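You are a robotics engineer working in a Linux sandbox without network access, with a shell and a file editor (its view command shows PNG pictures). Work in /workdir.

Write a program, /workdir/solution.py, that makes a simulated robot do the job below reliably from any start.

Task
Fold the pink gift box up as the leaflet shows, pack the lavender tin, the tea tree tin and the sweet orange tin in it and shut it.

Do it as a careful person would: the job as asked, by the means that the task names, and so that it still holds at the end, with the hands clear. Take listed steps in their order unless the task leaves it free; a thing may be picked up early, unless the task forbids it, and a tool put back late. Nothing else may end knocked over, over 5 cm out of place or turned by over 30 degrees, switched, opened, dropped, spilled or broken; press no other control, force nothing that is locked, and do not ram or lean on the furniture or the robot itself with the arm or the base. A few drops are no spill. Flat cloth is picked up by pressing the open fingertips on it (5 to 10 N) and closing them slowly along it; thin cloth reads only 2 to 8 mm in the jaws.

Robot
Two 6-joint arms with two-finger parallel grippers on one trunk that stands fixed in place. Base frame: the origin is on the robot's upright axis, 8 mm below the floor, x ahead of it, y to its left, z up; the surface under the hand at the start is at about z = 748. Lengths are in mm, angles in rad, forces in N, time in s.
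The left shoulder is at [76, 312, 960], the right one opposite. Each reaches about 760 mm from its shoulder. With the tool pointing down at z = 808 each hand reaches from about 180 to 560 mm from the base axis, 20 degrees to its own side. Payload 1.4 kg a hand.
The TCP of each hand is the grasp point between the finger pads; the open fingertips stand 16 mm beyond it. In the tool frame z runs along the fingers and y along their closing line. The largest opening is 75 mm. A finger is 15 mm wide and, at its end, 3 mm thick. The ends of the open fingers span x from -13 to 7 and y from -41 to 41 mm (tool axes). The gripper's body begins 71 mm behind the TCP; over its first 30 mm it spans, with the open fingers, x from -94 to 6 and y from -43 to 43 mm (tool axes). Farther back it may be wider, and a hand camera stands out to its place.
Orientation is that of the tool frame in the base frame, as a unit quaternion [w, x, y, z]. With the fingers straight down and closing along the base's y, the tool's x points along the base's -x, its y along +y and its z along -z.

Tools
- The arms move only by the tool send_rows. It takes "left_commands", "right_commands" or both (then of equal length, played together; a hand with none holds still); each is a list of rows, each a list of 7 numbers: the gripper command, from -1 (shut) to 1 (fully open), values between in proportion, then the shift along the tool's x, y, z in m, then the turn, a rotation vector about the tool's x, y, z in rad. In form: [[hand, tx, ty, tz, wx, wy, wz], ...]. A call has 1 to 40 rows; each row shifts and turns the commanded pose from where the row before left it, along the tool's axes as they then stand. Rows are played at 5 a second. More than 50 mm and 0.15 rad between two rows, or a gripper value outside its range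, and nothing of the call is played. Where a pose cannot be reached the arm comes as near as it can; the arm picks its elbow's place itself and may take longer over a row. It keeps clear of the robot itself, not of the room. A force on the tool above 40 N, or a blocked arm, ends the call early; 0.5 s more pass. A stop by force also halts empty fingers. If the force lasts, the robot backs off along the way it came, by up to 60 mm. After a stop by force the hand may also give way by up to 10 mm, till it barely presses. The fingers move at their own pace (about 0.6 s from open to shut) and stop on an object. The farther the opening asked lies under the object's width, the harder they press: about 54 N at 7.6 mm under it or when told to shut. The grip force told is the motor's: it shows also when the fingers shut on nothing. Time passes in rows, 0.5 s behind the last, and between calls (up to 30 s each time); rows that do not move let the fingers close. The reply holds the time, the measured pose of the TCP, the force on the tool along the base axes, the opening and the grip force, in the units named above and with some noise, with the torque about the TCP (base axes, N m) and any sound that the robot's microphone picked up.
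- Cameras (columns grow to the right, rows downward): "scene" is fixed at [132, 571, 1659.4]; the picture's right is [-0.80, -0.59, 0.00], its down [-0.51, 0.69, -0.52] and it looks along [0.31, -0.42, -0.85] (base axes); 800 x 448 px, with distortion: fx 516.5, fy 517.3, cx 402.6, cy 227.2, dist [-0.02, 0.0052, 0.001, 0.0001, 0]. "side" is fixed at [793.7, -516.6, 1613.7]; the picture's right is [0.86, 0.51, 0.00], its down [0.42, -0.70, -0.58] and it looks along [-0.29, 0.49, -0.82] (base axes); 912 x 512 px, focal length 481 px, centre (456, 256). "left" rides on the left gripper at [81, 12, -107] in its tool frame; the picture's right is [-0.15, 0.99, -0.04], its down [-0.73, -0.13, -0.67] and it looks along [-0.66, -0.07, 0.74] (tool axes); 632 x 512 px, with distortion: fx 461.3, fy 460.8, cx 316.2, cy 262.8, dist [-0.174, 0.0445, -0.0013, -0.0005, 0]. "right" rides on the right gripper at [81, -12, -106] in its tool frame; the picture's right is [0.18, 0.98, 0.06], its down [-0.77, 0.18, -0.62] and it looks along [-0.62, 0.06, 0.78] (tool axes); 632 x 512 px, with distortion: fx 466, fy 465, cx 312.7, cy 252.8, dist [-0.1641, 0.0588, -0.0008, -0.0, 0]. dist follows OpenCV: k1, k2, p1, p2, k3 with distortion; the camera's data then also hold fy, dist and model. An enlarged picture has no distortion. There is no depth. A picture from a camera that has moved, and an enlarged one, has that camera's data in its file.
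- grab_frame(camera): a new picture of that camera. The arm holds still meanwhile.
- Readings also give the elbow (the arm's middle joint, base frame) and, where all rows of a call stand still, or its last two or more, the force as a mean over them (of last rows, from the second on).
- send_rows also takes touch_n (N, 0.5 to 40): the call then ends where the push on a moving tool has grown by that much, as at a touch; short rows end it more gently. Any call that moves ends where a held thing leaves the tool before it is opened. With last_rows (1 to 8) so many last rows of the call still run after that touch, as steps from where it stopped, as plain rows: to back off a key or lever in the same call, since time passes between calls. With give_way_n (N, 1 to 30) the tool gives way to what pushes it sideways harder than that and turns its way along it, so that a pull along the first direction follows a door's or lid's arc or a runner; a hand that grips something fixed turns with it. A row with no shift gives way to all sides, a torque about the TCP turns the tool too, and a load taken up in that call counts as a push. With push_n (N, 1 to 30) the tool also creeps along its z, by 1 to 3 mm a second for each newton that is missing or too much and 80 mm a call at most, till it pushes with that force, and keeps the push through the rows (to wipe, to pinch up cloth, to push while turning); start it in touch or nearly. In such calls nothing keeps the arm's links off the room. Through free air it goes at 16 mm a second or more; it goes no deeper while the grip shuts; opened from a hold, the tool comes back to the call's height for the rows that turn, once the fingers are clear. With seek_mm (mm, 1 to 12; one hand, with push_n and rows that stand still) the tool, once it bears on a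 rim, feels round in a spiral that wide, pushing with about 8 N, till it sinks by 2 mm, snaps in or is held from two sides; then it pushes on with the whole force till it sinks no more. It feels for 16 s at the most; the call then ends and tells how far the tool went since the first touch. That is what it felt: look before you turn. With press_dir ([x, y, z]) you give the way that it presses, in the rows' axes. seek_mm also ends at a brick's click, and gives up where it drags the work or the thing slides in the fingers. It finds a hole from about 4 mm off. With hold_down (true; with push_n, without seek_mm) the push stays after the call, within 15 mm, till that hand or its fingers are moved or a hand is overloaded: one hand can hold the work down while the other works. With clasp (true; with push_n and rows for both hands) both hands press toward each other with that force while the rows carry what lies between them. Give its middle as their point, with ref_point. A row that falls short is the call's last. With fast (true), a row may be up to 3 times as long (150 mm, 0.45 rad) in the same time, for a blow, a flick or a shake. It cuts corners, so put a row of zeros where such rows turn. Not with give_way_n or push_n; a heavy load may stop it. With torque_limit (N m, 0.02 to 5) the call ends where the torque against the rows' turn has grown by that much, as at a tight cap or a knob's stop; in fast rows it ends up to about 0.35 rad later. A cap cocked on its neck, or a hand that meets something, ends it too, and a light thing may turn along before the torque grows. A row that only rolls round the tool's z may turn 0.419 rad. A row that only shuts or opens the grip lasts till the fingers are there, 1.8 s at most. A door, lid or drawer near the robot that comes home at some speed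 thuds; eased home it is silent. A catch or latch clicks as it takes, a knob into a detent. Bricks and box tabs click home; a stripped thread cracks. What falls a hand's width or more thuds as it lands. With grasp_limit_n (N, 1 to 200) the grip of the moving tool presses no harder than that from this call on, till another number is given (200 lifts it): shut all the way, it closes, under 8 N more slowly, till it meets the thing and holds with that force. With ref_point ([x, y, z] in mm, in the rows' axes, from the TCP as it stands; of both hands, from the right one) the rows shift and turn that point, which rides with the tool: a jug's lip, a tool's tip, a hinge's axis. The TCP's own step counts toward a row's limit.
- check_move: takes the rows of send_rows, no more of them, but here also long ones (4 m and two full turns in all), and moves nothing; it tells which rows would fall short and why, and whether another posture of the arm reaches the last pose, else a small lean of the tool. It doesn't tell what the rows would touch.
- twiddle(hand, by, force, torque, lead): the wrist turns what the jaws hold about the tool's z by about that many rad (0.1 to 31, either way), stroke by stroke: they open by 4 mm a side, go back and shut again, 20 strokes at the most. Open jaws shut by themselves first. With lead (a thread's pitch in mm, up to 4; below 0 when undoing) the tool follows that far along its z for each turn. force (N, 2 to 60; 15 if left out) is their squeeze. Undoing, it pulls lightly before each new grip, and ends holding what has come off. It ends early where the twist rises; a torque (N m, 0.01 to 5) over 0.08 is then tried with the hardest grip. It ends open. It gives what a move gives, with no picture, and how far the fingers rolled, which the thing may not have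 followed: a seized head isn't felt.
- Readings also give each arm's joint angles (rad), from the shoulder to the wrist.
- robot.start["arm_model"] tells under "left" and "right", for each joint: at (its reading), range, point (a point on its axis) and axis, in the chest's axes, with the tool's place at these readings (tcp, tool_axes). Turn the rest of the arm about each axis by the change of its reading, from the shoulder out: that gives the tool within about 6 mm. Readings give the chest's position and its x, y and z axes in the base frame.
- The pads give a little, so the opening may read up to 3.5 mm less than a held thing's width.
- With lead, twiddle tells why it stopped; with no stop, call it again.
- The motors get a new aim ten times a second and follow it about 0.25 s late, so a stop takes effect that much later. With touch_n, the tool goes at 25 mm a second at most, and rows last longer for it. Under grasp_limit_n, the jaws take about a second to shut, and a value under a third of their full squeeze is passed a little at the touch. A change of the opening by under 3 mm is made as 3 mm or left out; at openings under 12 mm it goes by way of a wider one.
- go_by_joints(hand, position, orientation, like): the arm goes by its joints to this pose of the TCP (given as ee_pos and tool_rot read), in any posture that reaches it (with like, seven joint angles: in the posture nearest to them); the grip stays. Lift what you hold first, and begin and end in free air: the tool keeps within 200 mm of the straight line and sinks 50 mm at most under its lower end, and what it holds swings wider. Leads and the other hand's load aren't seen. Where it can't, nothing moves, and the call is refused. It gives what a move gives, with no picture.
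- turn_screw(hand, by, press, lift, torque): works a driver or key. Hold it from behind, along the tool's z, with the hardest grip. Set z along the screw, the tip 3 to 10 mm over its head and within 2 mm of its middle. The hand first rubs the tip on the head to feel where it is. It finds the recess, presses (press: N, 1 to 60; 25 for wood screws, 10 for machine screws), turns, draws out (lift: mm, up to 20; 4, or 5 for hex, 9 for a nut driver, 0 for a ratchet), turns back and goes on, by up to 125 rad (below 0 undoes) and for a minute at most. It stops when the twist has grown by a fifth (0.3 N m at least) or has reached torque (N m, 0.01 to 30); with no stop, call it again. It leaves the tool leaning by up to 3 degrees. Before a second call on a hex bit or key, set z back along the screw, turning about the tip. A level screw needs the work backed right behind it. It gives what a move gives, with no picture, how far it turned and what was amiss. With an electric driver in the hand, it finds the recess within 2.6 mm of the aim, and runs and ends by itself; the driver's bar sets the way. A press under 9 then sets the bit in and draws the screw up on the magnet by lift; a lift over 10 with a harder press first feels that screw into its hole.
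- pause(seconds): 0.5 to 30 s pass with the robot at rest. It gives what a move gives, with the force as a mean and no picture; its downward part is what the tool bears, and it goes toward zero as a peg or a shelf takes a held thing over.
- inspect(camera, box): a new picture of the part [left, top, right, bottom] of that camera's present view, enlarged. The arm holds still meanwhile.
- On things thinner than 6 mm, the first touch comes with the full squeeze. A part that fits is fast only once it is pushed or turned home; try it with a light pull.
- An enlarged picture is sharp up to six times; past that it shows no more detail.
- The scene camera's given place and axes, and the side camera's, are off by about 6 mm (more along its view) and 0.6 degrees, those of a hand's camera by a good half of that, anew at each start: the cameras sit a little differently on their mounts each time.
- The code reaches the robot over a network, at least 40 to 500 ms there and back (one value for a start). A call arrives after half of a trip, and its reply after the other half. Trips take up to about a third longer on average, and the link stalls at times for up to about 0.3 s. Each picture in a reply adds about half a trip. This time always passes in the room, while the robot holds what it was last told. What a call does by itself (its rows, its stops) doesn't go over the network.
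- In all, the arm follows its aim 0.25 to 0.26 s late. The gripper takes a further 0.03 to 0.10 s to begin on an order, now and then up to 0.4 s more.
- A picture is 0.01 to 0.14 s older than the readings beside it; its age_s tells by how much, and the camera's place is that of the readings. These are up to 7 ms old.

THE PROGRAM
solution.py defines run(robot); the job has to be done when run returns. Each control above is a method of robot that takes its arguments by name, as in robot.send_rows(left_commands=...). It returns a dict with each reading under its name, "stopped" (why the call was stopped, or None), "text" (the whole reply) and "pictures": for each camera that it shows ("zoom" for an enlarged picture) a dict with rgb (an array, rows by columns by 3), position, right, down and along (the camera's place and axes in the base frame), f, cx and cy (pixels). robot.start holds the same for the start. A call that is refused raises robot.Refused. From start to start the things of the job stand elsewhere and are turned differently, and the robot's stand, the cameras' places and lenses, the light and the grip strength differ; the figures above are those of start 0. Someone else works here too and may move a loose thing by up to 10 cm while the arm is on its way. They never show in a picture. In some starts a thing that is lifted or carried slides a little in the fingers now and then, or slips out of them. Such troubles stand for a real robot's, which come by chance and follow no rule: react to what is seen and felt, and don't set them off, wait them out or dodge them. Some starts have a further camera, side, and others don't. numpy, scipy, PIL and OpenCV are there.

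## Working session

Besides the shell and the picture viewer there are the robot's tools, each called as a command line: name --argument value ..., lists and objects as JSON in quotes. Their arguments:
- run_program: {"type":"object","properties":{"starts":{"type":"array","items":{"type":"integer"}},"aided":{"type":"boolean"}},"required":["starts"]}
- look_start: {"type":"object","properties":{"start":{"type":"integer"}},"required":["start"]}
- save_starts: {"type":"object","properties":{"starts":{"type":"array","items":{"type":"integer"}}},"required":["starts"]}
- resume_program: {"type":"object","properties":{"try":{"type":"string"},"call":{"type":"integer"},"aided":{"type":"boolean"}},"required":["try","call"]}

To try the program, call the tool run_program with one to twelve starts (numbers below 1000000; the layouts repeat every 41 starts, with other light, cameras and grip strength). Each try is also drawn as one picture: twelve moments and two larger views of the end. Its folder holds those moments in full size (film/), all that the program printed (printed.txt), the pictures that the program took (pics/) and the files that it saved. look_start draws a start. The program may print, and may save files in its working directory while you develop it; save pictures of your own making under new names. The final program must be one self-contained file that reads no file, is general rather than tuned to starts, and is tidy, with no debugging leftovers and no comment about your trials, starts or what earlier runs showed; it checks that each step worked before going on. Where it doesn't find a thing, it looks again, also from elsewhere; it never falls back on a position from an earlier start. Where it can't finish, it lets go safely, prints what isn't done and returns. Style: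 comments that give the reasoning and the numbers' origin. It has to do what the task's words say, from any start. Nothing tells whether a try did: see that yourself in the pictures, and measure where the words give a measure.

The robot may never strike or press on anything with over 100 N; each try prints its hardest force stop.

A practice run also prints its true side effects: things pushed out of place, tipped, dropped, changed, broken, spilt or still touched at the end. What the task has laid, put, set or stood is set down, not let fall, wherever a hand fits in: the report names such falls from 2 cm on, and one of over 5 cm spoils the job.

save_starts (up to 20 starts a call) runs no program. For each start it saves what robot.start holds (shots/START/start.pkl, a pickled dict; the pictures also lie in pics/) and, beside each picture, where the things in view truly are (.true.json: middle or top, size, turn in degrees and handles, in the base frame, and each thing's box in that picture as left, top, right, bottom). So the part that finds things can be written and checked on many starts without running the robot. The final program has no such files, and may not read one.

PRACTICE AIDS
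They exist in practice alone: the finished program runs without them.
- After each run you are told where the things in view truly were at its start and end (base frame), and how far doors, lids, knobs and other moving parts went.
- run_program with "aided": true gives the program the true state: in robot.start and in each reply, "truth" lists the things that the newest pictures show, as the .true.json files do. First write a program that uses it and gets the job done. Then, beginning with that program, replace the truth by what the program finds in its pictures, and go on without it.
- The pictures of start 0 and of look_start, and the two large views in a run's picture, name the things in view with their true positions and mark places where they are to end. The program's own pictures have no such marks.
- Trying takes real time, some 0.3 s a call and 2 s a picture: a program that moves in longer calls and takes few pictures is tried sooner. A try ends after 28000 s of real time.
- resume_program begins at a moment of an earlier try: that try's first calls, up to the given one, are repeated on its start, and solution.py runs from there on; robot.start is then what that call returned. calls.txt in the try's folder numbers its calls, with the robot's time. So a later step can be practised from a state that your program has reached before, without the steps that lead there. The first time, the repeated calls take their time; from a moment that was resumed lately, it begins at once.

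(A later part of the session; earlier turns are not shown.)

```bash
cd /workdir && cat src/75_carry.py src/78_tins.py src/90_main.py
```

```text
def carry_way(hand, goal):
    """The way of a hand that holds a standing wall by its top and slides the box to (x, y, yaw)."""
    belief = hand.arm.belief
    angle, origin = belief.angles()[hand.name], belief.box_pose()[0]
    middle = (INNER_Y - TOP_Y) / 2 if hand.name == "front" else 0.0
    tip, axes = hand.pose(30 * np.exp(1j * angle) - middle, angle - np.pi / 2)
    shift, turn = np.r_[goal[:2] - origin[:2], 0], wrap(goal[2] - belief.x[belief.at["box"][3]])
    shares = np.linspace(0, 1, 5 + int((np.linalg.norm(shift) + 200 * abs(turn)) / 8))
    poses = [(origin + share * shift + about(2, share * turn) @ (tip - origin), about(2, share * turn) @ axes)
             for share in shares ** 2 * (3 - 2 * shares)]
    return Way(hand.arm, poses, np.zeros(3), 12 * (1 + axes[2, 2]), 30.0)


def handles(belief):
    """The walls that stand well enough to move the box by."""
    return (["front"] * int(front_stands(belief))
            + [name for name in ("side+", "side-") if belief.angles()[name] > rad(55)])


def carry(rig, goal):
    belief = rig.belief
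    hands = [Straddle(*choice) for choice in itertools.product(
        rig.arms.values(), handles(belief), (-20, 20), (1, -1), rad([-30, -15, 0, 15, 30]))]

    def score(hand):
        way, held = carry_way(hand, goal), carried("front") if hand.name == "front" else [hand.name]
        card = belief.card([name for name in NAMES if name not in held])
        return (worth(min(way.room()[0].min(), 2 * hand_gap(card, way.tips[0], way.axes[0], way.opening)))
                - way.price + 2 * len(held))

    scores = [score(hand) for hand in hands]
    yield max(scores)
    hand = hands[np.argmax(scores)]
    arm, way = hand.arm, carry_way(hand, goal)
    park(rig, rig.other(arm))
    come_over(rig, arm, way.tips[0], way.axes[0], way.opening)
    glance(rig, arm)
    way = carry_way(hand, goal)
    sink(rig, arm, way.tips[0], way.axes[0])
    shut(rig, arm, 18)
    belief.doubt([hand.name], 2)
    if hand.name == "front" and not rig.clicked:
        belief.outcomes = [{}, SPRUNG]
    rig.move(arm, arm.joints(way.tips + 2 * Z, way.axes)[0])
    belief.put(goal)
    belief.nudged(6.0)
    rig.move(arm, [arm.goal], None, way.opening)
    rise(rig, arm)


def drag(rig, goal):
    """Slide the flat blank, without turning it, by a fingertip on its centre of mass."""
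    belief = rig.belief
    shift = np.r_[(goal - belief.place())[:2], 0]
    spots = belief.on_panel("floor", [0, 45, SKIN]) + np.linspace(0, 1, 20)[:, None] * shift
    ways = [Way(arm, [(spot + standing(axes), axes) for spot in spots], 2 * unit(shift) - 6 * Z, 12 * (1 + axes[2, 2]))
            for arm in rig.arms.values() for axes in ORIENTATIONS[::5]]
    scores = [worth(way.room()[0].min()) - way.price for way in ways]
    yield max(scores)
    way = ways[np.argmax(scores)]
    park(rig, rig.other(way.arm))
    hold(rig, way.arm, [0, 45, SKIN], way.axes[0], 6)
    rig.move(way.arm, way.arm.joints(way.tips, way.axes)[0], way.forces)
    belief.put(goal)
    belief.nudged(20.0)
    let_go(rig, way.arm)


# ---------------------------------------------------------------------------
# Where to work on the box. Each step is a generator: it plans, yields a score for the room
# that its plan has, and acts only when it is run on.
# ---------------------------------------------------------------------------

HOME = np.array([385, -135, rad(178)])      # here both arms reach most of the blank
GOOD = 14.0                                 # a score beyond this is not worth moving the box for


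def apart(places, place):
    """A distance between places (x, y, yaw) of the box."""
    step = places - place
    return np.linalg.norm([step[..., 0], 0.5 * step[..., 1], 200 * wrap(step[..., 2])], axis=0)


def open_places(belief):
    """Places that the box can be slid to in a straight line, where it lies well on the table."""
    here, clutter, (origin, turn) = belief.place(), belief.clutter, belief.box_pose()
    yaws = here[2] + (wrap(HOME[2] + rad(np.arange(-32, 33, 4)) - here[2]) if handles(belief) else np.zeros(1))
    places = np.array(list(itertools.product(range(335, 490, 10), range(-345, 130, 15), yaws)))

    def moved(points, places):
        return points @ about(2, -places[:, 2]) + np.c_[places[:, :2], np.full(len(places), origin[2])][:, None]

    def support(places):
        feet = grid((-90, 90), (-WALL_Y, WALL_Y if "back" in belief.folded() else 170))
        return (moved(feet, places) @ clutter.inward).min(1) - clutter.edge

    def gap(places):
        return clutter.gap(moved((belief.card()[::3] - origin) @ turn, places)).min(1)

    places = places[support(places) > min(5, support(here[None])[0])]
    for share, least in ((1, 12), (0.7, 3), (0.4, 3)):
        places = places[gap(here + share * (places - here)) >= min(least, gap(here[None])[0] + 12 * share - 7)]
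    return places


def best_place(rig, step):
    """Climb from the open place nearest home to one where the step has room; None: stay."""
    belief = rig.belief
    here, places, tried = belief.place(), open_places(belief), []

    def merit(place):
        belief.put(place)
        score = next(step())
        belief.put(here)
        return min(score, GOOD) - apart(place, HOME) / 20

    staying = merit(here) + (2.5 if handles(belief) else GOOD + apart(here, HOME) / 20)
    for _ in range(25):
        best, centre = max(tried, key=lambda entry: entry[0], default=(staying, HOME))
        places = places[GOOD - apart(places, HOME) / 20 > max(best, staying) + 0.5]
        if not len(places):
            break
        place = places[np.argmin(apart(places, centre) + 0.2 * apart(places, HOME))]
        tried.append((merit(place), place))
        places = places[apart(places, place) > np.clip(0.3 * (GOOD - tried[-1][0]), 14, 30)]
    best, centre = max(tried, key=lambda entry: entry[0], default=(staying, None))
    return centre if best > staying else None


def perform(plan):
    if next(plan) < -60:
        raise Failed("the hands have no room for that")
    next(plan, None)


def make_room(rig, step):
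    """Move the box to where the step goes best, in stages if no one hand reaches all the way."""
    belief, goal = rig.belief, None if next(step()) > GOOD - 3 else best_place(rig, step)
    move = carry if handles(belief) else drag
    for _ in range(3):
        here = belief.place()
        if goal is None or apart(here, goal) < 12:
            return
        stages = [here + share * (goal - here) * [1, 1, move is carry] for share in (1, 0.7, 0.4)]
        perform(move(rig, max(stages, key=lambda stage: min(next(move(rig, stage)), 3))))
        observe(rig)


# ---------------------------------------------------------------------------
# Packing the tins
# ---------------------------------------------------------------------------

# Ways to hold a tin level: the hand tilted forward by so much, and turned from its arm's direction.
TILTS, TURNS = rad([0, -12, 12, 22, 30, 37]), rad(np.arange(-105, 106, 15))
TIN_OPENING = 64.0


def tin_grasps(arm, top, depth=13.0):
    """Fingertips and axes, by tilt and turn, with the fingers reaching that far down the tin."""
    x, y, _ = top - arm.chain.base
    axes = about(2, np.arctan2(y, x) + TURNS) @ about(1, np.pi - TILTS[:, None])
    return top + 5 * axes[..., 2] * [1, 1, 0] + (standing(axes)[..., 2:] - depth) * Z, axes


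def grasp_scores(arm, name, top):
    """How much room each way of holding the tin has, with its lid's middle there."""
    belief = arm.belief
    rim = TIN_RADIUS * about(2, np.arange(24) * np.pi / 12) @ X
    things = np.concatenate([belief.card()] + [other + rim for key, other in belief.tins.items() if key != name])
    things = things[things[:, 2] > belief.table() + 8]
    tips, axes = tin_grasps(arm, top)
    gaps = [hand_gap(things, tips + up * Z, axes, TIN_OPENING) for up in (0, 50)]
    room = np.minimum(leeway(arm, tips, axes, opening=TIN_OPENING, tray=False)[0], 1.5 * np.minimum(*gaps))
    room = np.minimum(room, leeway(arm, tips + 72 * Z, axes, opening=TIN_OPENING)[0])
    camera = belief.clutter.gap(tips + axes @ (arm.mount[0] - TIP)) - 25
    return worth(np.minimum(room, camera)) - 12 * np.abs(TILTS)[:, None] - 5 * over_rim(belief, tips, axes)


def over_rim(belief, tips, axes):
    """Whether a fingertip would be near the tray's rim, or beyond it."""
    gaps = [belief.clutter.gap(tips + side * axes[..., 1] - 30 * Z) for side in (-34, 0, 34)]
    return (gaps[1] < 0) & (np.max(gaps, axis=0) > -18)


def in_box(belief, top):
    origin, turn = belief.box_pose()
    return (top - origin) @ turn


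def packed(belief, name):
    """In the box, and out of the way of the lid's wings and flap."""
    x, y, _ = in_box(belief, belief.tins[name])
    return abs(x) < 64 and -18 < y < 28


def plan_transfer(rig, name):
    """Score, arm, goal, and the grasps at both ends; where no one grasp does it, by way of the table."""
    belief, arms = rig.belief, list(rig.arms.values())
    others = [top for key, top in belief.tins.items() if key != name]

    def space(top):
        return min([np.linalg.norm((top - other)[:2]) for other in others], default=np.inf)

    def scores(top):
        return np.array([grasp_scores(arm, name, top) for arm in arms])

    def link(first, second, goal=None):
        both = np.minimum(first.max(2), second.max(2))
        arm, tilt = np.unravel_index(both.argmax(), both.shape)
        return both.max(), arms[arm], goal, (tilt, first[arm, tilt].argmax()), (tilt, second[arm, tilt].argmax())

    # In a row along the middle, both ends first; off it only where another tin is in the way.
    spots = np.array([[x, y, SKIN + TIN_HEIGHT] for y in (3, 18, -12) for x in (-57, 57, *range(-20, 21))])
    seats = belief.on_panel("floor", spots)
    seat = seats[np.argmax(np.minimum([space(top) for top in seats], 57) - 0.25 * np.abs(spots[:, 1] - 3))]
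    start, end = scores(belief.tins[name]), scores(seat)
    plans = [link(start, end, seat)]
    if plans[0][0] < 0:
        card = belief.card()[:, :2]
        for top in grid(range(280, 480, 35), range(-150, 330, 40)) + (belief.table() + TIN_HEIGHT - SKIN) * Z:
            if (space(top) > 75 and belief.clutter.gap(top) > 45 and np.linalg.norm(card - top[:2], axis=1).min() > 65
                    and top @ belief.clutter.inward > belief.clutter.edge + 55):
                halt = scores(top)
                score, *plan = link(start, halt, top)
                plans.append((min(score, link(halt, end)[0]) - 5, *plan))
    return max(plans, key=lambda plan: plan[0])


def tin_way(arm, first, last):
    """A low way from one pose to the other, so that a tin that slips out does not fall far."""
    (start, axes), (end, last_axes), belief = first, last, arm.belief
    azimuth, *_, roll = np.diff(arm.joints([start, end], [axes, last_axes])[0], axis=0)[0]
    turn = azimuth - roll + wrap(rotvec(last_axes @ axes.T)[2] - azimuth + roll)
    shares = np.linspace(0, 1, 20)
    tips, turned = start + shares[:, None] * (end - start), about(2, shares * turn) @ axes
    card = belief.card()
    distance = np.linalg.norm(tips[:, None, :2] - card[:, :2], axis=2)
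    tips[:, 2] = np.maximum((card[:, 2] + np.interp(distance, [45, 250], [26, -180])).max(1), belief.table() + 48)
    return list(zip(tips, turned))


def pack_tin(rig, name):
    belief = rig.belief
    score, arm, goal, pick, put = plan_transfer(rig, name)
    yield score
    park(rig, rig.other(arm))
    top = belief.tins[name]
    tip, axes = (part[pick] for part in tin_grasps(arm, top))
    depth = 9.5 if over_rim(belief, tip, axes) else 13.0
    come_over(rig, arm, tip, axes, TIN_OPENING)
    sink(rig, arm, tip + 35 * Z, axes)
    seen = find_tins(rig.view(arm.hand))
    belief.tins.update(seen)
    if name not in seen or np.linalg.norm((seen[name] - top)[:2]) > 15:
        raise Failed(f"the {name} is not where it was")
    tip = tin_grasps(arm, seen[name], depth)[0][pick]
    rig.travel(arm, arm.line([(tip + 22 * Z, axes), (tip, axes)], 7))
    shut(rig, arm, 30)
    if not 44 < arm.opening < 54:
        raise Failed(f"the {name} is not between the fingers")
    rig.set_down.discard(name)
    end, last_axes = (part[put] for part in tin_grasps(arm, goal, depth))
    try:
        rig.move(arm, arm.line([(tip + 6 * Z, axes)] + tin_way(arm, (tip, axes), (end, last_axes)), 20), slips=0)
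        rig.move(arm, arm.line([(end + 22 * Z, last_axes)], 12), slips=0)
        end = end + 0.7 * (arm.pose(arm.goal)[0] - arm.pose()[0])
        rig.move(arm, arm.line([(end - 2 * Z, last_axes)], 5))
    finally:
        belief.tins[name] = np.r_[arm.pose()[0][:2], goal[2]]
    if arm.opening > 44:
        rig.set_down.add(name)
    rig.move(arm, [arm.goal], None, 59.0)
    rig.travel(arm, arm.line([(end + 25 * Z, last_axes)]))
    rise(rig, arm)


def locate_tin(rig, name):
    """Look for a tin where it was last, then all over the table."""
    belief, postures = rig.belief, []

    def nearby():
        for distance in (280, 380) if name in belief.tins else ():
            arm = min(rig.arms.values(), key=lambda arm: np.linalg.norm(arm.chain.base - belief.tins[name]))
            park(rig, rig.other(arm))
            yield look_at(rig, arm, belief.tins[name], distance, postures)
            postures.append(arm.goal)

    for view in itertools.chain(nearby(), sweep(rig)):
        seen = find_tins(view)
        belief.tins.update(seen)
        if name in seen:
            return
    raise Failed(f"the {name} is nowhere to be seen")


# ---------------------------------------------------------------------------
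# The job
# ---------------------------------------------------------------------------

def lift_off(rig, arm):
    """Take the push off a hand, set down any tin that it holds, open it and lift it."""
    tip, axes = arm.pose()
    arm.goal, arm.bearing = arm.q + arm.slack(), 0.0
    rig.move(arm, [arm.goal] * 3, np.outer([0.6, 0.25, 0], arm.force))
    if arm.squeeze > 20 and abs(arm.opening - 2 * TIN_RADIUS) < 5:
        rig.move(arm, arm.line([(np.r_[tip[:2], rig.belief.table() + 5], axes)], 6))
        arm.goal = arm.q + arm.slack()
    if arm.opening > 1:
        rig.move(arm, [arm.goal] * 2, None, [arm.grip, min(arm.opening + 45, FULL_OPENING)])
    try:
        rise(rig, arm)
    except Failed:          # the shoulder and the elbow can always lift the hand
        rig.move(arm, arm.swing(arm.goal - [0, 0.3, 0.15, 0, 0, 0]), np.zeros(3))


def withdraw(rig):
    """Take both hands up, the one that holds the box down last; one that is hemmed in waits its turn."""
    down = sorted(rig.arms.values(), key=lambda arm: arm.opening < 1)
    for arm in 3 * down:
        if arm in down:
            try:
                lift_off(rig, arm)
                down.remove(arm)
            except Failed:
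                rig.anchor(arm)
    rig.belief.nudged(15.0)


def attempt(rig, step, *details):
    """Try a step once, and see what has come of it."""
    try:
        make_room(rig, lambda: step(rig, *details))
        perform(step(rig, *details))
    except (Failed, rig.robot.Refused) as trouble:
        print("trouble:", trouble)
        P("TROUBLE", trouble, traceback.format_exc().count("\n"), [f.name for f in traceback.extract_tb(trouble.__traceback__)])  # DEV
        withdraw(rig)
    for arm in rig.arms.values():
        if arm.adrift:
            rig.anchor(arm)
    rig.belief.nudged(3.0)
    rig.belief.doubt([name for name, spread in rig.belief.spreads().items() if 0 < spread < rad(3)], 1.5)
    observe(rig)


def achieve(rig, done, step, *details, tries=4):
    for _ in range(tries):
        if done():
            return
        attempt(rig, step, *details)
    if not done():
        raise Failed(f"{tries} tries did not do it")


def stands(rig, name, degrees):
    return lambda: rig.belief.angles()[name] > rad(degrees)


def fold_up(rig, name, fold, least):
    """Fold a panel over to `fold` degrees, or farther if it then springs back to under `least`."""
    for tried in range(6):
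        before = rig.belief.angles()[name]
        if before > rad(least - 3 * max(tried - 3, 0)):
            return
        attempt(rig, raise_panel, name, rad(min(fold, 175)))
        if before > rad(20):
            fold += np.clip((least + 4 - np.degrees(rig.belief.angles()[name])) / 0.64, 0, 10)
    if not stands(rig, name, least - 10)():
        raise Failed(f"the {name} does not stay up")


def fold_sides(rig):
    for name in sorted(("side+", "side-"), key=lambda name: -next(raise_panel(rig, name, 0))):
        fold_up(rig, name, 163, 86)


def fold_ears(rig):
    for name in ("front ear+", "front ear-", "back ear+", "back ear-"):
        achieve(rig, stands(rig, name, 76), fold_ear, name)


def fold_front(rig):
    achieve(rig, lambda: inner_height(rig.belief) > 11, raise_panel, "inner", rad(50))
    for _ in range(6):
        attempt(rig, roll_front)
        if front_stands(rig.belief):
            attempt(rig, press_front)
        if rig.clicked and front_stands(rig.belief):
            return
    raise Failed("the front's tabs do not click home")


def fold_lid(rig):
    fold_up(rig, "wing+", 156, 84)
    fold_up(rig, "wing-", 156, 84)
    fold_up(rig, "flap", 121, 58)


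def fold_back(rig):
    achieve(rig, stands(rig, "back", 9), lift_back)
    achieve(rig, stands(rig, "back", 33), raise_back)


def pack_tins(rig):
    for name in 2 * list(TIN_RINGS):        # the second round makes sure that all are still there
        for tried in range(9):
            locate_tin(rig, name)
            # A tin that has only fallen into the box is taken up and set down, if that can be done.
            if packed(rig.belief, name) and (name in rig.set_down or tried > 4):
                rig.set_down.add(name)
                break
            attempt(rig, pack_tin, name)
        else:
            raise Failed(f"the {name} does not get into the box")


def shut_box(rig):
    for _ in range(6):
        attempt(rig, press_lid if lid_slope(rig.belief) > rad(70) else close_lid)
        if lid_slope(rig.belief) > rad(86):
            return
    raise Failed("the lid does not stay shut")


STAGES = [("finding the things", survey), ("folding the sides up", fold_sides), ("folding the ears in", fold_ears),
          ("rolling the front wall in", fold_front), ("folding the lid's wings and flap", fold_lid),
          ("raising the back wall", fold_back), ("packing the tins", pack_tins), ("shutting the lid", shut_box)]


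def run(robot):
    rig = Rig(robot)
    for number, (_, stage) in enumerate(STAGES):
        try:
            stage(rig)
        except (Failed, robot.Refused) as trouble:
            print(f"Not done: {', '.join(name for name, _ in STAGES[number:])} ({trouble}).")
            withdraw(rig)
            break
    for arm in rig.arms.values():
        park(rig, arm)
```

```bash
cd /workdir && cat src/80_lid.py; cat dev/mk.sh dev/sum.sh dev/det.sh; cat dev/off.py
```

```text
LID_MOMENT = 190.0      # N mm, from pushing the lid over
LID_SPAN = 50.0         # mm between the fingers that stand on the lid
TUCK = 4.8              # N bend the flap far enough in to pass the front wall
SHUT = {"back": (88, 3), "lid": (90, 10), "flap": (88, 0), "wing+": (90, 0), "wing-": (90, 0),
        "back ear+": (90, 0), "back ear-": (90, 0)}
AJAR = {"back": (50, 8), "lid": (35, 20), "flap": (60, 20)}


def lift_way(arm, along, roll, pitch, backs):
    """The way of a hand that pinches the flap and so raises the lid and the back wall."""
    panel = PANELS["flap"]
    spot = panel.pivot + 24 * panel.outward + along * X
    axes = about(2, pitch) @ frame(-panel.outward, roll * X)
    poses = [arm.belief.panel_pose("flap", dict(back=back, lid=min(0.6 * back, rad(10)))) for back in backs]
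    return Way(arm, [(R @ spot + t, R @ axes) for R, t in poses], np.outer(np.minimum(6 * backs, 1.5), Z),
               10 * abs(pitch), 30.0)


def lift_back(rig):
    belief = rig.belief
    backs = np.linspace(belief.angles()["back"], rad(40), 16)
    choices = list(itertools.product(rig.arms.values(), (-30, 0, 30), (1, -1), rad([-30, -15, 0, 15, 30])))
    ways = [lift_way(*choice, backs[::3]) for choice in choices]
    spots = grid((-55, -28, 0, 28, 55), (-15, 0, 15))
    score, number, spot, axes = plan_pair(rig, ways, spots, 0.02 * np.abs(spots[:, 0]) - 0.1 * spots[:, 1],
                                          belief.card())
    yield score
    arm = ways[number].arm
    park(rig, arm)
    hold(rig, rig.other(arm), spot, axes, 16)
    come_over(rig, arm, ways[number].tips[0], ways[number].axes[0], 30.0)
    glance(rig, arm)
    way = lift_way(*choices[number], np.r_[backs, [backs[-1]] * 12, np.linspace(backs[-1], sprung(backs[-1]), 8)])
    sink(rig, arm, way.tips[0], way.axes[0])
    belief.doubt(["back", "lid", "flap"], [8, 3, 6])
    shut(rig, arm, 20)
    follow(rig, way)
    rig.move(arm, [arm.goal], np.zeros(3), 30.0)
    belief.expect("back", sprung(backs[-1]), 8)
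    park(rig, arm)
    let_go(rig, rig.other(arm))


def lid_way(arm, along, roll, pitch, lean, stages, opening=0.0):
    """The way of a hand that pushes the back wall upright and the lid over and down.

    Each stage gives the back wall's angle, the lid's, and the share of the push that is due.
    """
    hand, wall, lid, steps = Straddle(arm, "back", along, roll, pitch), LID_Y - WALL_Y, FLAP_Y - LID_Y, []
    for back, bend, share in stages:
        # The lid's front edge lies on the finger's back at first, later its face on the fingertip.
        out, lever = np.exp(1j * (back + bend)), np.interp(back + bend, [1.3, 1.9], [lid - 18, LID_SPAN + 18])
        edge = wall * np.exp(1j * back) + (lid - 1j * SKIN) * out
        slope = max(back + bend, np.pi / 2 + lean + 0.17)
        tip = edge - (lid - lever) * np.exp(1j * slope) + 3.1 * np.exp(1j * lean) - 12 * min(share, 0)
        push = (max(share, 0) * np.interp(bend, [0.2, 0.4], [PANELS["back"].moment / (lever + wall), LID_MOMENT / lever])
                * (1j - np.interp(back + bend, [0.3, 1.2], [1.0, 0.2])) * out)
        steps.append((hand.pose(tip, lean, opening / 2), hand.force(-push.real, -push.imag)))
    return Way(arm, *zip(*steps), 15 * abs(pitch) + 0.03 * abs(along), opening)


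def tuck_way(arm, along, axes, stages):
    """The way of a fingertip that pushes the flap in; stages give the lid's angle, the flap's and the push."""
    belief, steps = arm.belief, []
    for lid, flap, force in stages:
        R, t = belief.panel_pose("flap", dict(back=rad(89), lid=lid, flap=flap))
        corner = axes @ (np.clip(3 * R[:, 2] @ axes, -1, 1) * [7, 3.1, 0])
        tip = R @ [along, FLAP_Y + 29, -SKIN] + t - corner
        tip[2] = max(tip[2], belief.table() + TOP_Y - WALL_Y + 6 + standing(axes)[2])
        # Square to the flap, the push would drive the lid down; friction lets it point higher.
        steps.append(((tip, axes), force * (R[:, 2] - np.interp(flap, rad([85, 106]), [0.45, 0.15]) * R[:, 1])))
    return Way(arm, *zip(*steps))


def press_way(arm, along, roll, pitch, stages):
    """The way of a hand that stands square on the lid; stages give its angle and the push ahead and down.

    The finger by the crease pins the box to the table, and the other one gives the lid the hand's angle.
    """
    hand, middle = Straddle(arm, "back", along, roll, pitch), 15 + LID_SPAN / 2 - 1j * SKIN
    poses = [hand.pose(1j * (LID_Y - WALL_Y + middle * np.exp(1j * lid)), lid - np.pi / 2) for lid, _, _ in stages]
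    return Way(arm, poses, [hand.force(*push) for _, *push in stages], 15 * abs(pitch) + 0.03 * abs(along), LID_SPAN)


def follow_both(rig, *ways):
    rig.play({way.arm: way.arm.steps(way.arm.joints(way.tips, way.axes)[0], way.forces) for way in ways})


def up_and_over(belief, last):
    """Stages that take the lid from where it rests to this angle on the upright back wall."""
    back, lid = belief.angles()["back"], belief.angles()["lid"]
    bent = max(lid, rad(10))
    return ([(back, lid, share) for share in (-1, -0.3, 0)]
            + [(angle, bent, min(0.5 + angle - back, 1)) for angle in np.arange(back, np.pi / 2, 0.07)]
            + [(np.pi / 2, angle, 1) for angle in np.r_[bent:last:0.07, max(bent, last)]])


def raise_back(rig):
    belief = rig.belief
    stages = up_and_over(belief, 0)
    stages += stages[-1:] * 12 + [(rad(a), rad(6), (a - 46) / 80) for a in range(88, 30, -4)]
    choices = list(itertools.product(rig.arms.values(), (-30, 0, 30), (1, -1), rad([-30, -15, 0, 15, 30]),
                                     rad([-35, -20])))
    ways = [lid_way(*choice, stages[::4]) for choice in choices]
    card = np.r_[belief.card(), belief.card(carried("lid"), dict(back=np.pi / 2, lid=rad(15)))]
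    spots = grid((-55, -28, 0, 28, 55), (-20, -5))
    score, number, spot, axes = plan_pair(rig, ways, spots, 0.05 * np.abs(spots[:, 0]), card)
    yield score
    arm = ways[number].arm
    park(rig, arm)
    hold(rig, rig.other(arm), spot, axes, 16)
    come_over(rig, arm, ways[number].tips[0], ways[number].axes[0])
    glance(rig, arm)
    way = lid_way(*choices[number], stages)
    sink(rig, arm, way.tips[0], way.axes[0])
    belief.doubt(["back", "lid"], [15, 6])
    follow(rig, way)
    belief.expect("back", rad(45), 15)
    park(rig, arm)
    let_go(rig, rig.other(arm))


def lead(arm):
    """How far a fingertip is beyond its goal, towards the back of the box."""
    return (arm.pose()[0] - arm.pose(arm.goal)[0]) @ arm.belief.box_pose()[1][:, 1]


def tuck_flap(rig, choice, along, axes):
    """Bend the flap in with one fingertip while the other hand lowers the lid, until it is behind the wall."""
    arm, finger, flap, lid = choice[0], rig.other(choice[0]), rig.belief.angles()["flap"], rad(58)

    def both(stages):
        """The hand on the lid takes up the tuck, and 3 N more keep the back wall upright."""
        presses = [(lid, push + 1.5 + 2 * share, 6 + 9 * share) for lid, _, push in stages
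                   for share in [1 if lid > rad(60) else min(push / TUCK, 1)]]
        follow_both(rig, tuck_way(finger, along, axes, stages), press_way(*choice, presses))

    before, more = lead(arm), 0.0
    follow_both(rig, press_way(*choice, np.linspace((rad(50), 1.5, 3), (lid, 1.5, 6), 5)))
    rig.travel(finger, finger.line([(tuck_way(finger, along, axes, [(lid, flap - 0.25, 0)]).tips[0], axes)]))
    path = np.r_[np.linspace((lid, flap - 0.1), (lid, rad(108)), 12), np.linspace((lid, rad(108)), rad([72, 106]), 6)]
    for part in path.reshape(-1, 3, 2):
        both(np.c_[part, np.interp(part[:, 1], [flap - 0.05, flap + 0.05, rad(106)], [0, 2.5 + more, TUCK + more])])
        # The arm gives 5 mm a newton, and a flap that is bent too far no longer holds the lid.
        more = np.clip(more - 0.15 * (lead(finger) - lead(arm) + before), -2.5, 3)
    both([(rad(75), rad(105), TUCK + more), (rad(77), rad(95), 3), (rad(79), rad(85), 0), (rad(80), rad(55), 0)])


def level_lid(rig, choice, first):
    """Turn the lid down till it lies level: nothing stops it there, and only the flap's friction holds it."""
    follow_both(rig, press_way(*choice, np.linspace((first, 3.5, 15), (rad(91), 3.5, 15), 8)))
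    rig.wait(5)
    let_go(rig, choice[0])


def lid_choices(rig):
    return list(itertools.product(rig.arms.values(), (-30, 0, 30), (1, -1), rad([-30, -15, 0, 15, 30])))


def close_lid(rig):
    belief, choices, lean = rig.belief, lid_choices(rig), rad(-40)
    over, back = up_and_over(belief, np.pi / 2 + lean), belief.box_pose()[1] @ Y
    ways = [lid_way(*choice, lean, over[::4], LID_SPAN) + press_way(*choice, [(rad(60), 9, 15), (rad(80), 9, 15)])
            for choice in choices]
    card = np.concatenate([belief.card(carried("lid"), dict(back=np.pi / 2, lid=rad(a))) for a in (0, 20, 35, 50)])
    spots = grid((-50, -25, 0, 25, 50), [3.6 - WALL_Y]) + (TOP_Y - WALL_Y + 1) * Z
    score, number, spot, axes = plan_pair(rig, ways, spots, 0.1 * np.abs(spots[:, 0]), card,
                                          [(0 * Z, -11 * Z), (12 * back + 30 * Z, TUCK * back)])
    yield score
    choice, arm = choices[number], ways[number].arm
    holder = rig.other(arm)
    park(rig, arm)
    hold(rig, holder, spot, axes, 11)       # pressed harder, it slips off the narrow top of the wall
    come_over(rig, arm, ways[number].tips[0], ways[number].axes[0], LID_SPAN)
    glance(rig, arm)
    way = lid_way(*choice, lean, over, LID_SPAN)
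    sink(rig, arm, way.tips[0], way.axes[0])
    belief.outcomes = [SHUT, AJAR]
    follow(rig, way, counter=1.0)
    rig.move(holder, [holder.goal] * 3, np.outer([0.6, 0.25, 0], holder.force))
    tip = holder.pose(holder.goal)[0]
    rig.travel(holder, holder.line([(tip + 6 * Z - 5 * back, axes), (tip + 12 * Z - 35 * back, axes)]))
    tuck_flap(rig, choice, spot[0], axes)
    park(rig, holder)
    level_lid(rig, choice, rad(80))


def lid_slope(belief):
    """How far the lid has come over from standing upright."""
    return belief.angles()["back"] + belief.angles()["lid"] - np.pi / 2


def press_lid(rig):
    """Take a lid whose flap is in the rest of the way down."""
    choices, first = lid_choices(rig), lid_slope(rig.belief)
    stages = [(first, 0, 0), (first, 1, 5), (first, 2, 10), (first, 3.5, 15)]
    ways = [press_way(*choice, stages) for choice in choices]
    scores = [worth(way.room()[0].min()) - way.price for way in ways]
    yield max(scores)
    choice, way = choices[np.argmax(scores)], ways[np.argmax(scores)]
    park(rig, rig.other(way.arm))
    come_over(rig, way.arm, way.tips[0], way.axes[0], LID_SPAN)
    glance(rig, way.arm)
    way = press_way(*choice, stages)
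    sink(rig, way.arm, way.tips[0] + 5 * Z, way.axes[0])
    rig.belief.outcomes = [SHUT, AJAR]
    follow_both(rig, way)
    level_lid(rig, choice, first)
#!/bin/bash
# dev/mk.sh EXPERIMENT [RUN CALL]: builds solution.py = src + devtools + experiment
cd /workdir; (cat src/*.py dev/devtools.py; sed "s/RUN/$2/; s/CALL/$3/" dev/$1.py) > solution.py; python3 -m py_compile solution.py
#!/bin/bash
# dev/sum.sh RUNDIR [from-call] [to-call]: compact log
awk -v a=${2:-0} -v b=${3:-99999} '/^[0-9]/{on=($1>=a && $1<=b)} on' /workdir/runs/$1/log.txt | grep -v "^##\|^END" | sed 's/ obs\[/[/; s/\] at /] /; s/ score / #/; s/ (the readings are.*//; s/; the commanded pose.*//; s/stopped in row/row/; s/.attempt., .perform., .perform., .spy.,//' | awk '/^[0-9]/{printf "\n%s", $0; next} {sub(/^ *[0-9]+ [0-9]+s/,""); sub(/ e\([^)]*\)/,""); gsub(/  +/," "); printf " %s", substr($0,1,150)}'; echo
#!/bin/bash
# dev/det.sh RUNDIR from to [exclude-regex]
awk -v a=$2 -v b=$3 '$1+0>0{on=($1+0>=a && $1+0<=b)} on' /workdir/runs/$1/detail.txt | grep -Ev "${4:-CHECK}" | sed 's/F 0.0,0.0,0.0 //; s/F 0.0,0.0,/Fz /' | cut -c1-170
import sys,glob; sys.path.insert(0,'/workdir/dev')
import util,pickle,time
from PIL import Image
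exec(''.join(open(f).read() for f in sorted(glob.glob('/workdir/src/*.py'))))
np.set_printoptions(precision=2,suppress=True,linewidth=200)
class Fake:
    Refused=Exception
    def __init__(s,n): s.start=util.start(n)
def offrig(n,box=True):
    rig=Rig(Fake(n))
    if box:
        t=util.truth(n)['pink gift box']; rig.belief.reset(rig.belief.at['box'],np.r_[t['centre'],rad(t['yaw'])],[.4,.4,.4,.006])
    return rig
def cprig(path):
    st=pickle.load(open(path,'rb')); f=Fake(0); f.start=st['start']; rig=Rig(f)
    vars(rig.belief).update(st['belief']); vars(rig).update(st['rig']); rig.truth=st['truth']
    if st.get('clutter'):
        c=rig.belief.clutter=Clutter.__new__(Clutter); vars(c).update(st['clutter']); c.belief=rig.belief
    for h,a in rig.arms.items(): vars(a).update(st['arms'][h])
    return rig
def loadviews(run,lo=0,hi=99999):
    p=f'/workdir/runs/{run}/'; start=pickle.load(open(p+'start.pkl','rb')); f=open(p+'views.pkl','rb'); vs=[]; out=[]
    while True:
        try: d=pickle.load(f)
        except EOFError: break
        if lo<=d['n']<=hi:
            for k in('rgb','hidden'): d['view'][k]=cv2.imdecode(d['view'][k],-1)
            vs.append(d)
    for d in vs:
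        b=Belief(start); b.x,b.P=d['x'].copy(),d['P'].copy(); v=View.__new__(View); vars(v).update(d['view']); v.belief=b
        v.smooth=cv2.GaussianBlur(v.rgb.astype(np.float32),(0,0),0.8); v.d=d; out.append(v); v.pink=pinkness(v.smooth)
        if not hasattr(v,'hidden'): v.hidden=cv2.dilate(cv2.erode(((v.smooth.max(2)<70)&(np.ptp(v.smooth,axis=2)<20)).astype(np.uint8),np.ones((9,9))),np.ones((19,19)))
    return out
def truesync(v):
    b=v.belief; b.reset(b.at['box'][[0,1,3]],v.d['tbox'][[0,1,3]],[.4,.4,.003])
    for k in CREASES:
        if k in v.d['truth']: b.reset(b.crease(k),rad(v.d['truth'][k]['now']),0)
def P(*a): pass
D=P
def drawm(view):
    I=view.rgb.copy()
    for u,w in zip(*getattr(view,'matched',([],[]))): cv2.circle(I,(int(round(u[0])),int(round(u[1]))),1,(0,255,0) if w>.4 else (0,0,255),-1)
    return I
def sheet(ims,c=3,w=520,out='/workdir/pics/w.png'):
    ims=[Image.fromarray(i) for i in ims]; ims=[i.resize((w,int(w*i.height/i.width)),Image.LANCZOS) for i in ims]; h=max(i.height for i in ims)
    W=Image.new('RGB',(c*w,h*((len(ims)+c-1)//c)))
    for k,i in enumerate(ims): W.paste(i,(k%c*w,k//c*h))
    W.save(out)
```

```bash
cd /workdir && cat dev/devtools.py dev/full.py dev/e34.py dev/ed.py; nproc
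```

```text
# ---- dev only ----
import pickle, time, traceback, sys
from PIL import Image
np.set_printoptions(precision=1,suppress=True,linewidth=220)
_out=open('log.txt','w'); _det=open('detail.txt','w')
def D(*a): print(*a,file=_det,flush=True)
def P(*a): print(*a,file=_out,flush=True); D(*a)
class _V:
    f=open('views.pkl','wb')
    def append(s,d):
        d['view']['rgb']=cv2.imencode('.png',d['view']['rgb'],[cv2.IMWRITE_PNG_COMPRESSION,1])[1]; d['view']['hidden']=cv2.imencode('.png',d['view']['hidden'])[1]; pickle.dump(d,s.f); s.f.flush()
TRUTH={}; VIEWS=_V(); MOVES=[]; QUIET={'swing_to','rise','park'}
SHORT={'right side':'side+','left side':'side-','right front ear':'front ear+','left front ear':'front ear-','right back ear':'back ear+','left back ear':'back ear-','front wall':'front','wall top':'top','inner wall':'inner','back wall':'back','lid':'lid','lid flap':'flap','right lid wing':'wing+','left lid wing':'wing-'}
class Spy:
    def __init__(s,robot):
        s._r=robot; s.start=robot.start; s.Refused=robot.Refused; s.n=0; s.t=0; s.fresh=set(); s.note(robot.start)
    def note(s,r):
        if 'truth' in r: s.fresh=set()
        for t in r.get('truth',[]):
            k=SHORT.get(t['name'][14:],t['name']); TRUTH[k]=t; s.fresh.add(k)
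        s.t=r.get('time_s',s.t); s.last=r
    def __getattr__(s,k):
        def f(**kw):
            s.n+=1
            try: r=getattr(s._r,k)(**kw)
            except s.Refused as e: P('   REFUSED',s.n,k,str(e)[:200]); raise
            s.note(r)
            if k in('send_rows','go_by_joints','pause'):
                ex=[l for l in r['text'].split('\n') if not l.startswith(('left_','right_','chest','time','right joints','left joints','stops so far'))]
                if ex: P('   !!',s.n,' | '.join(ex)[:160])
            return r
        return f
def true_box(fresh=None):
    b=TRUTH['pink gift box']; c=np.array(b['centre'],float); yaw=rad(b['yaw'])
    ks=[k for k in CREASES if k in TRUTH and (fresh is None or k in fresh) and k in('side+','side-','front','back','lid','flap','inner','top')]
    if len(ks)>2 and not b.get('tilt'):
        ps=panel_poses(tangles()); A=np.array([np.zeros(3)]+[ps[k][0]@PANELS[k].pivot+ps[k][1] for k in ks])@[1,1j,0]; B=np.array([c]+[TRUTH[k]['pivot'] for k in ks])@[1,1j,0]
        y=np.angle(np.sum((B-B.mean())*np.conj(A-A.mean()))); yaw+=np.clip(wrap(y-yaw),-.009,.009); m=B.mean()-A.mean()*np.exp(1j*yaw); c[:2]+=np.clip([m.real-c[0],m.imag-c[1]],-.5,.5)
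    return np.r_[c,yaw]
def tangles(): return {k:rad(TRUTH[k]['now']) for k in CREASES if k in TRUTH}
def short(k): return k.replace('front ear','fe').replace('back ear','be').replace('side','s').replace('wing','w')
_last={}
def tstate(rig,full=False):
    if 'pink gift box' not in TRUTH: return ''
    b=TRUTH['pink gift box']
    now={'box':f"{[int(v) for v in b['centre']]},{b['yaw']%360:.0f},t{b.get('tilt')}",**{short(k):f"{TRUTH[k]['now']+0:.0f}".replace('-0','0') for k in CREASES if k in TRUTH}}
    out=' '.join(f'{k}={v}' for k,v in now.items() if (v!='0' if full else _last.get(k,'0')!=v)); _last.update(now); return out
def inbox(rig,p):
    o,R=rig.belief.box_pose(); return (p-o)@R
def S(rig,name): D(f'{rig.robot.n} {rig.robot.t:.0f}s ==',name,tstate(rig,True))
def fmt(v): return ','.join(f'{a:.0f}' if abs(a)>9.9 else f'{a:.1f}' for a in v)
_play=Rig.play; PEAK={}
def play(rig,moves,*args,**kw):
    f=sys._getframe(1)
    while f.f_code.co_name in('move','shove','travel'): f=f.f_back
    try: _play(rig,moves,*args,**kw)
    finally:
        MOVES.extend((rig.robot.n,f.f_code.co_name,a.hand,a.goal,a.q,a.heading,a.force,a.command) for a in moves)
        a=list(moves)[0]; ts=tstate(rig); B=rig.belief.box_pose()[1]
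        for k,v in tangles().items(): PEAK[k]=max(PEAK.get(k,-9),v)
        if ts or f.f_code.co_name not in QUIET: D(rig.robot.n,f.f_code.co_name.replace('experiment',''),a.hand[0],fmt(inbox(rig,a.pose()[0])),'err',fmt((a.pose()[0]-a.pose(a.goal)[0])@B),'F',fmt(a.force@B),f'|{np.linalg.norm(a.felt):.0f}|',*(['open',a.opening,a.squeeze] if 1<a.opening<74 else []),ts)
Rig.play=play
_view=Rig.view; KEEP=True
def view(rig,camera,box=None):
    v=_view(rig,camera,box); d=dict(vars(v)); d.pop('belief'); d.pop('smooth'); d.pop('pink')
    if KEEP: VIEWS.append(dict(view=d,n=rig.robot.n,who=sys._getframe(1).f_code.co_name,x=rig.belief.x.copy(),P=rig.belief.P.copy(),truth=dict(TRUTH),fresh=set(rig.robot.fresh),q={h:a.q for h,a in rig.arms.items()},opening={h:a.opening for h,a in rig.arms.items()},tbox=true_box(rig.robot.fresh) if 'pink gift box' in TRUTH else None))
    return v
Rig.view=view
_seen={}
def compare(rig,full=False):
    b=rig.belief; pl=b.place(); A={k:np.degrees(v) for k,v in b.angles().items()}
    out=f'at {pl[0]:.0f},{pl[1]:.0f},{np.degrees(pl[2])%360:.0f}'; T=None
    if 'pink gift box' in TRUTH:
        tb=true_box(rig.robot.fresh); e=b.x[b.at['box']]-tb; e[3]=np.degrees(wrap(e[3])); out+=' e('+','.join(f'{v:.0f}' for v in e).replace('-0','0')+')'; T={k:np.degrees(v) for k,v in tangles().items()}
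    for k in CREASES:
        t=T.get(k,0) if T else A[k]; old=_seen.get(k,(0,0))
        if full and abs(t)>1 or abs(old[0]-A[k])>2.5 or abs(old[1]-t)>2.5:
            out+=f' {short(k)}={A[k]:.0f}'+(f'/{t:.0f}' if abs(t-A[k])>1.5 else '')+(f'^{np.degrees(PEAK[k]):.0f}' if k in PEAK and np.degrees(PEAK[k])>max(t,old[1])+8 else ''); _seen[k]=A[k],t
    PEAK.clear(); return out
_observe=observe
def observe(rig):
    n=rig.robot.n
    try: _observe(rig)
    finally: P(f'  {rig.robot.n} {rig.robot.t:.0f}s obs[{rig.robot.n-n}]',compare(rig))
_perform=perform
def perform(plan):
    loc=plan.gi_frame.f_locals; rig=loc['rig']; name=plan.__name__; args=[(fmt(np.r_[v[:2],np.degrees(v[2])]) if k=='goal' else f'{np.degrees(v):.0f}' if k=='angle' else short(str(v))) for k,v in loc.items() if k!='rig']
    def spy():
        sc=next(plan); loc=plan.gi_frame.f_locals; P(rig.robot.n,name.upper(),*args,f'score {sc:.0f}'); yield sc
        next(plan,None)
    _perform(spy())
_glance=glance
def glance(rig,arm):
    p=inbox(rig,arm.pose()[0]); _glance(rig,arm); D(rig.robot.n,'glance',arm.hand[0],fmt(inbox(rig,arm.pose()[0])-p))
def checkpoint(rig,name):
    r=rig.robot; rig.take(r.pause(seconds=.5)); b=rig.belief
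    state=dict(belief={k:v for k,v in vars(b).items() if k not in('chains','clutter')},clutter=b.clutter and {k:v for k,v in vars(b.clutter).items() if k!='belief'},arms={h:{k:v for k,v in vars(a).items() if k not in('belief','chain')} for h,a in rig.arms.items()},start=START,truth=TRUTH,n=r.n,rig={k:v for k,v in vars(rig).items() if k not in('robot','belief','arms','left','right')})
    pickle.dump(state,open(f'cp_{name}.pkl','wb')); D('CHECKPOINT',name,r.n); open('cps.txt','a').write(f'{name} {r.n}\n')
def restore(rig,st):
    vars(rig.belief).update(st['belief']); vars(rig).update(st['rig'])
    if not hasattr(rig,'clicked'): rig.clicked=False
    if st.get('clutter'):
        c=rig.belief.clutter=Clutter.__new__(Clutter); vars(c).update(st['clutter']); c.belief=rig.belief
    for h,a in rig.arms.items(): vars(a).update(st['arms'][h])
_attempt=attempt; CPS=True
def attempt(rig,step,*details):
    if CPS: checkpoint(rig,f'{rig.robot.n+1}')
    _attempt(rig,step,*details)
def snap(rig,name,cam='side',at=(0,0,20),w=170):
    v=View(rig.belief,cam,PICS[cam]); o,R=rig.belief.box_pose(); c=o+R@np.array(at,float); u=v.pixels(c); w=w*v.focal[0]/np.linalg.norm(c-v.position)
    r=rig.robot.inspect(camera=cam,box=[int(u[0]-w),int(u[1]-w*.56),int(u[0]+w),int(u[1]+w*.56)])
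    Image.fromarray(r['pictures']['zoom']['rgb']).save(f's{rig.robot.n:04d}_{name}.png')
def tinerr(rig):
    return ' '.join(f"{k[:3]} {fmt(v)}"+(f" e({fmt(v-np.array(TRUTH[k].get('top',TRUTH[k].get('centre'))))})" if k in TRUTH else '') for k,v in rig.belief.tins.items())
RESUME=None; FIRST=0; LAST=99
def experiment(rig):
    for name,stage in STAGES[FIRST:LAST]:
        t=time.time(); stage(rig); P(f'## {rig.robot.n} {rig.robot.t:.0f}s {stage.__name__} done ({time.time()-t:.0f}s real)',*([compare(rig),tinerr(rig)] if stage in(survey,pack_tins) else []))
    for arm in rig.arms.values(): park(rig,arm)
def run(robot):
    global PICS,START
    spy=Spy(robot)
    if RESUME:
        st=pickle.load(open(RESUME,'rb')); spy.start=st['start']; TRUTH.update({**st['truth'],**TRUTH}); spy.n=st['n']
    START=spy.start; PICS=START['pictures']; rig=Rig(spy)
    if RESUME: restore(rig,st); compare(rig)
    try: experiment(rig)
    except Exception as e:
        P('EXC',repr(e)[:300],[f'{f.name}:{f.lineno}' for f in traceback.extract_tb(e.__traceback__)][2:]); D(traceback.format_exc())
    P('END',rig.robot.n,compare(rig,True)); pickle.dump(START,open('start.pkl','wb')); pickle.dump(MOVES,open('moves.pkl','wb'))
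SPLIT=0
_follow=follow
def follow(rig,way,**kw):
    if not SPLIT: return _follow(rig,way,**kw)
    for i in range(0,len(way.tips),SPLIT): _follow(rig,way[i:i+SPLIT],**kw)
_follow_both=follow_both
def follow_both(rig,*ways):
    if not SPLIT: return _follow_both(rig,*ways)
    for i in range(0,len(ways[0].tips),SPLIT):
        _follow_both(rig,*[w[i:i+SPLIT] for w in ways]); B=rig.belief.box_pose()[1]
        for w in ways[1:]: a=w.arm; D('    ',a.hand[0],fmt(inbox(rig,a.pose()[0])),'err',fmt((a.pose()[0]-a.pose(a.goal)[0])@B),'F',fmt(a.force@B))

RESUME='/workdir/runs/RUN/cp_CALL.pkl'; FIRST=4
_e=experiment
def experiment(rig):
    if rig.belief.angles()['top']<rad(85): attempt(rig,press_front)
    _e(rig)
def sub(f,a,b):
    f='/workdir/'+f; s=open(f).read(); assert s.count(a)==1,(s.count(a),a); open(f,'w').write(s.replace(a,b,1))
def between(f,a,b,new):
    f='/workdir/'+f; s=open(f).read(); i=s.index(a); j=s.index(b,i+1) if b else len(s); open(f,'w').write(s[:i]+new+s[j:])
2
```

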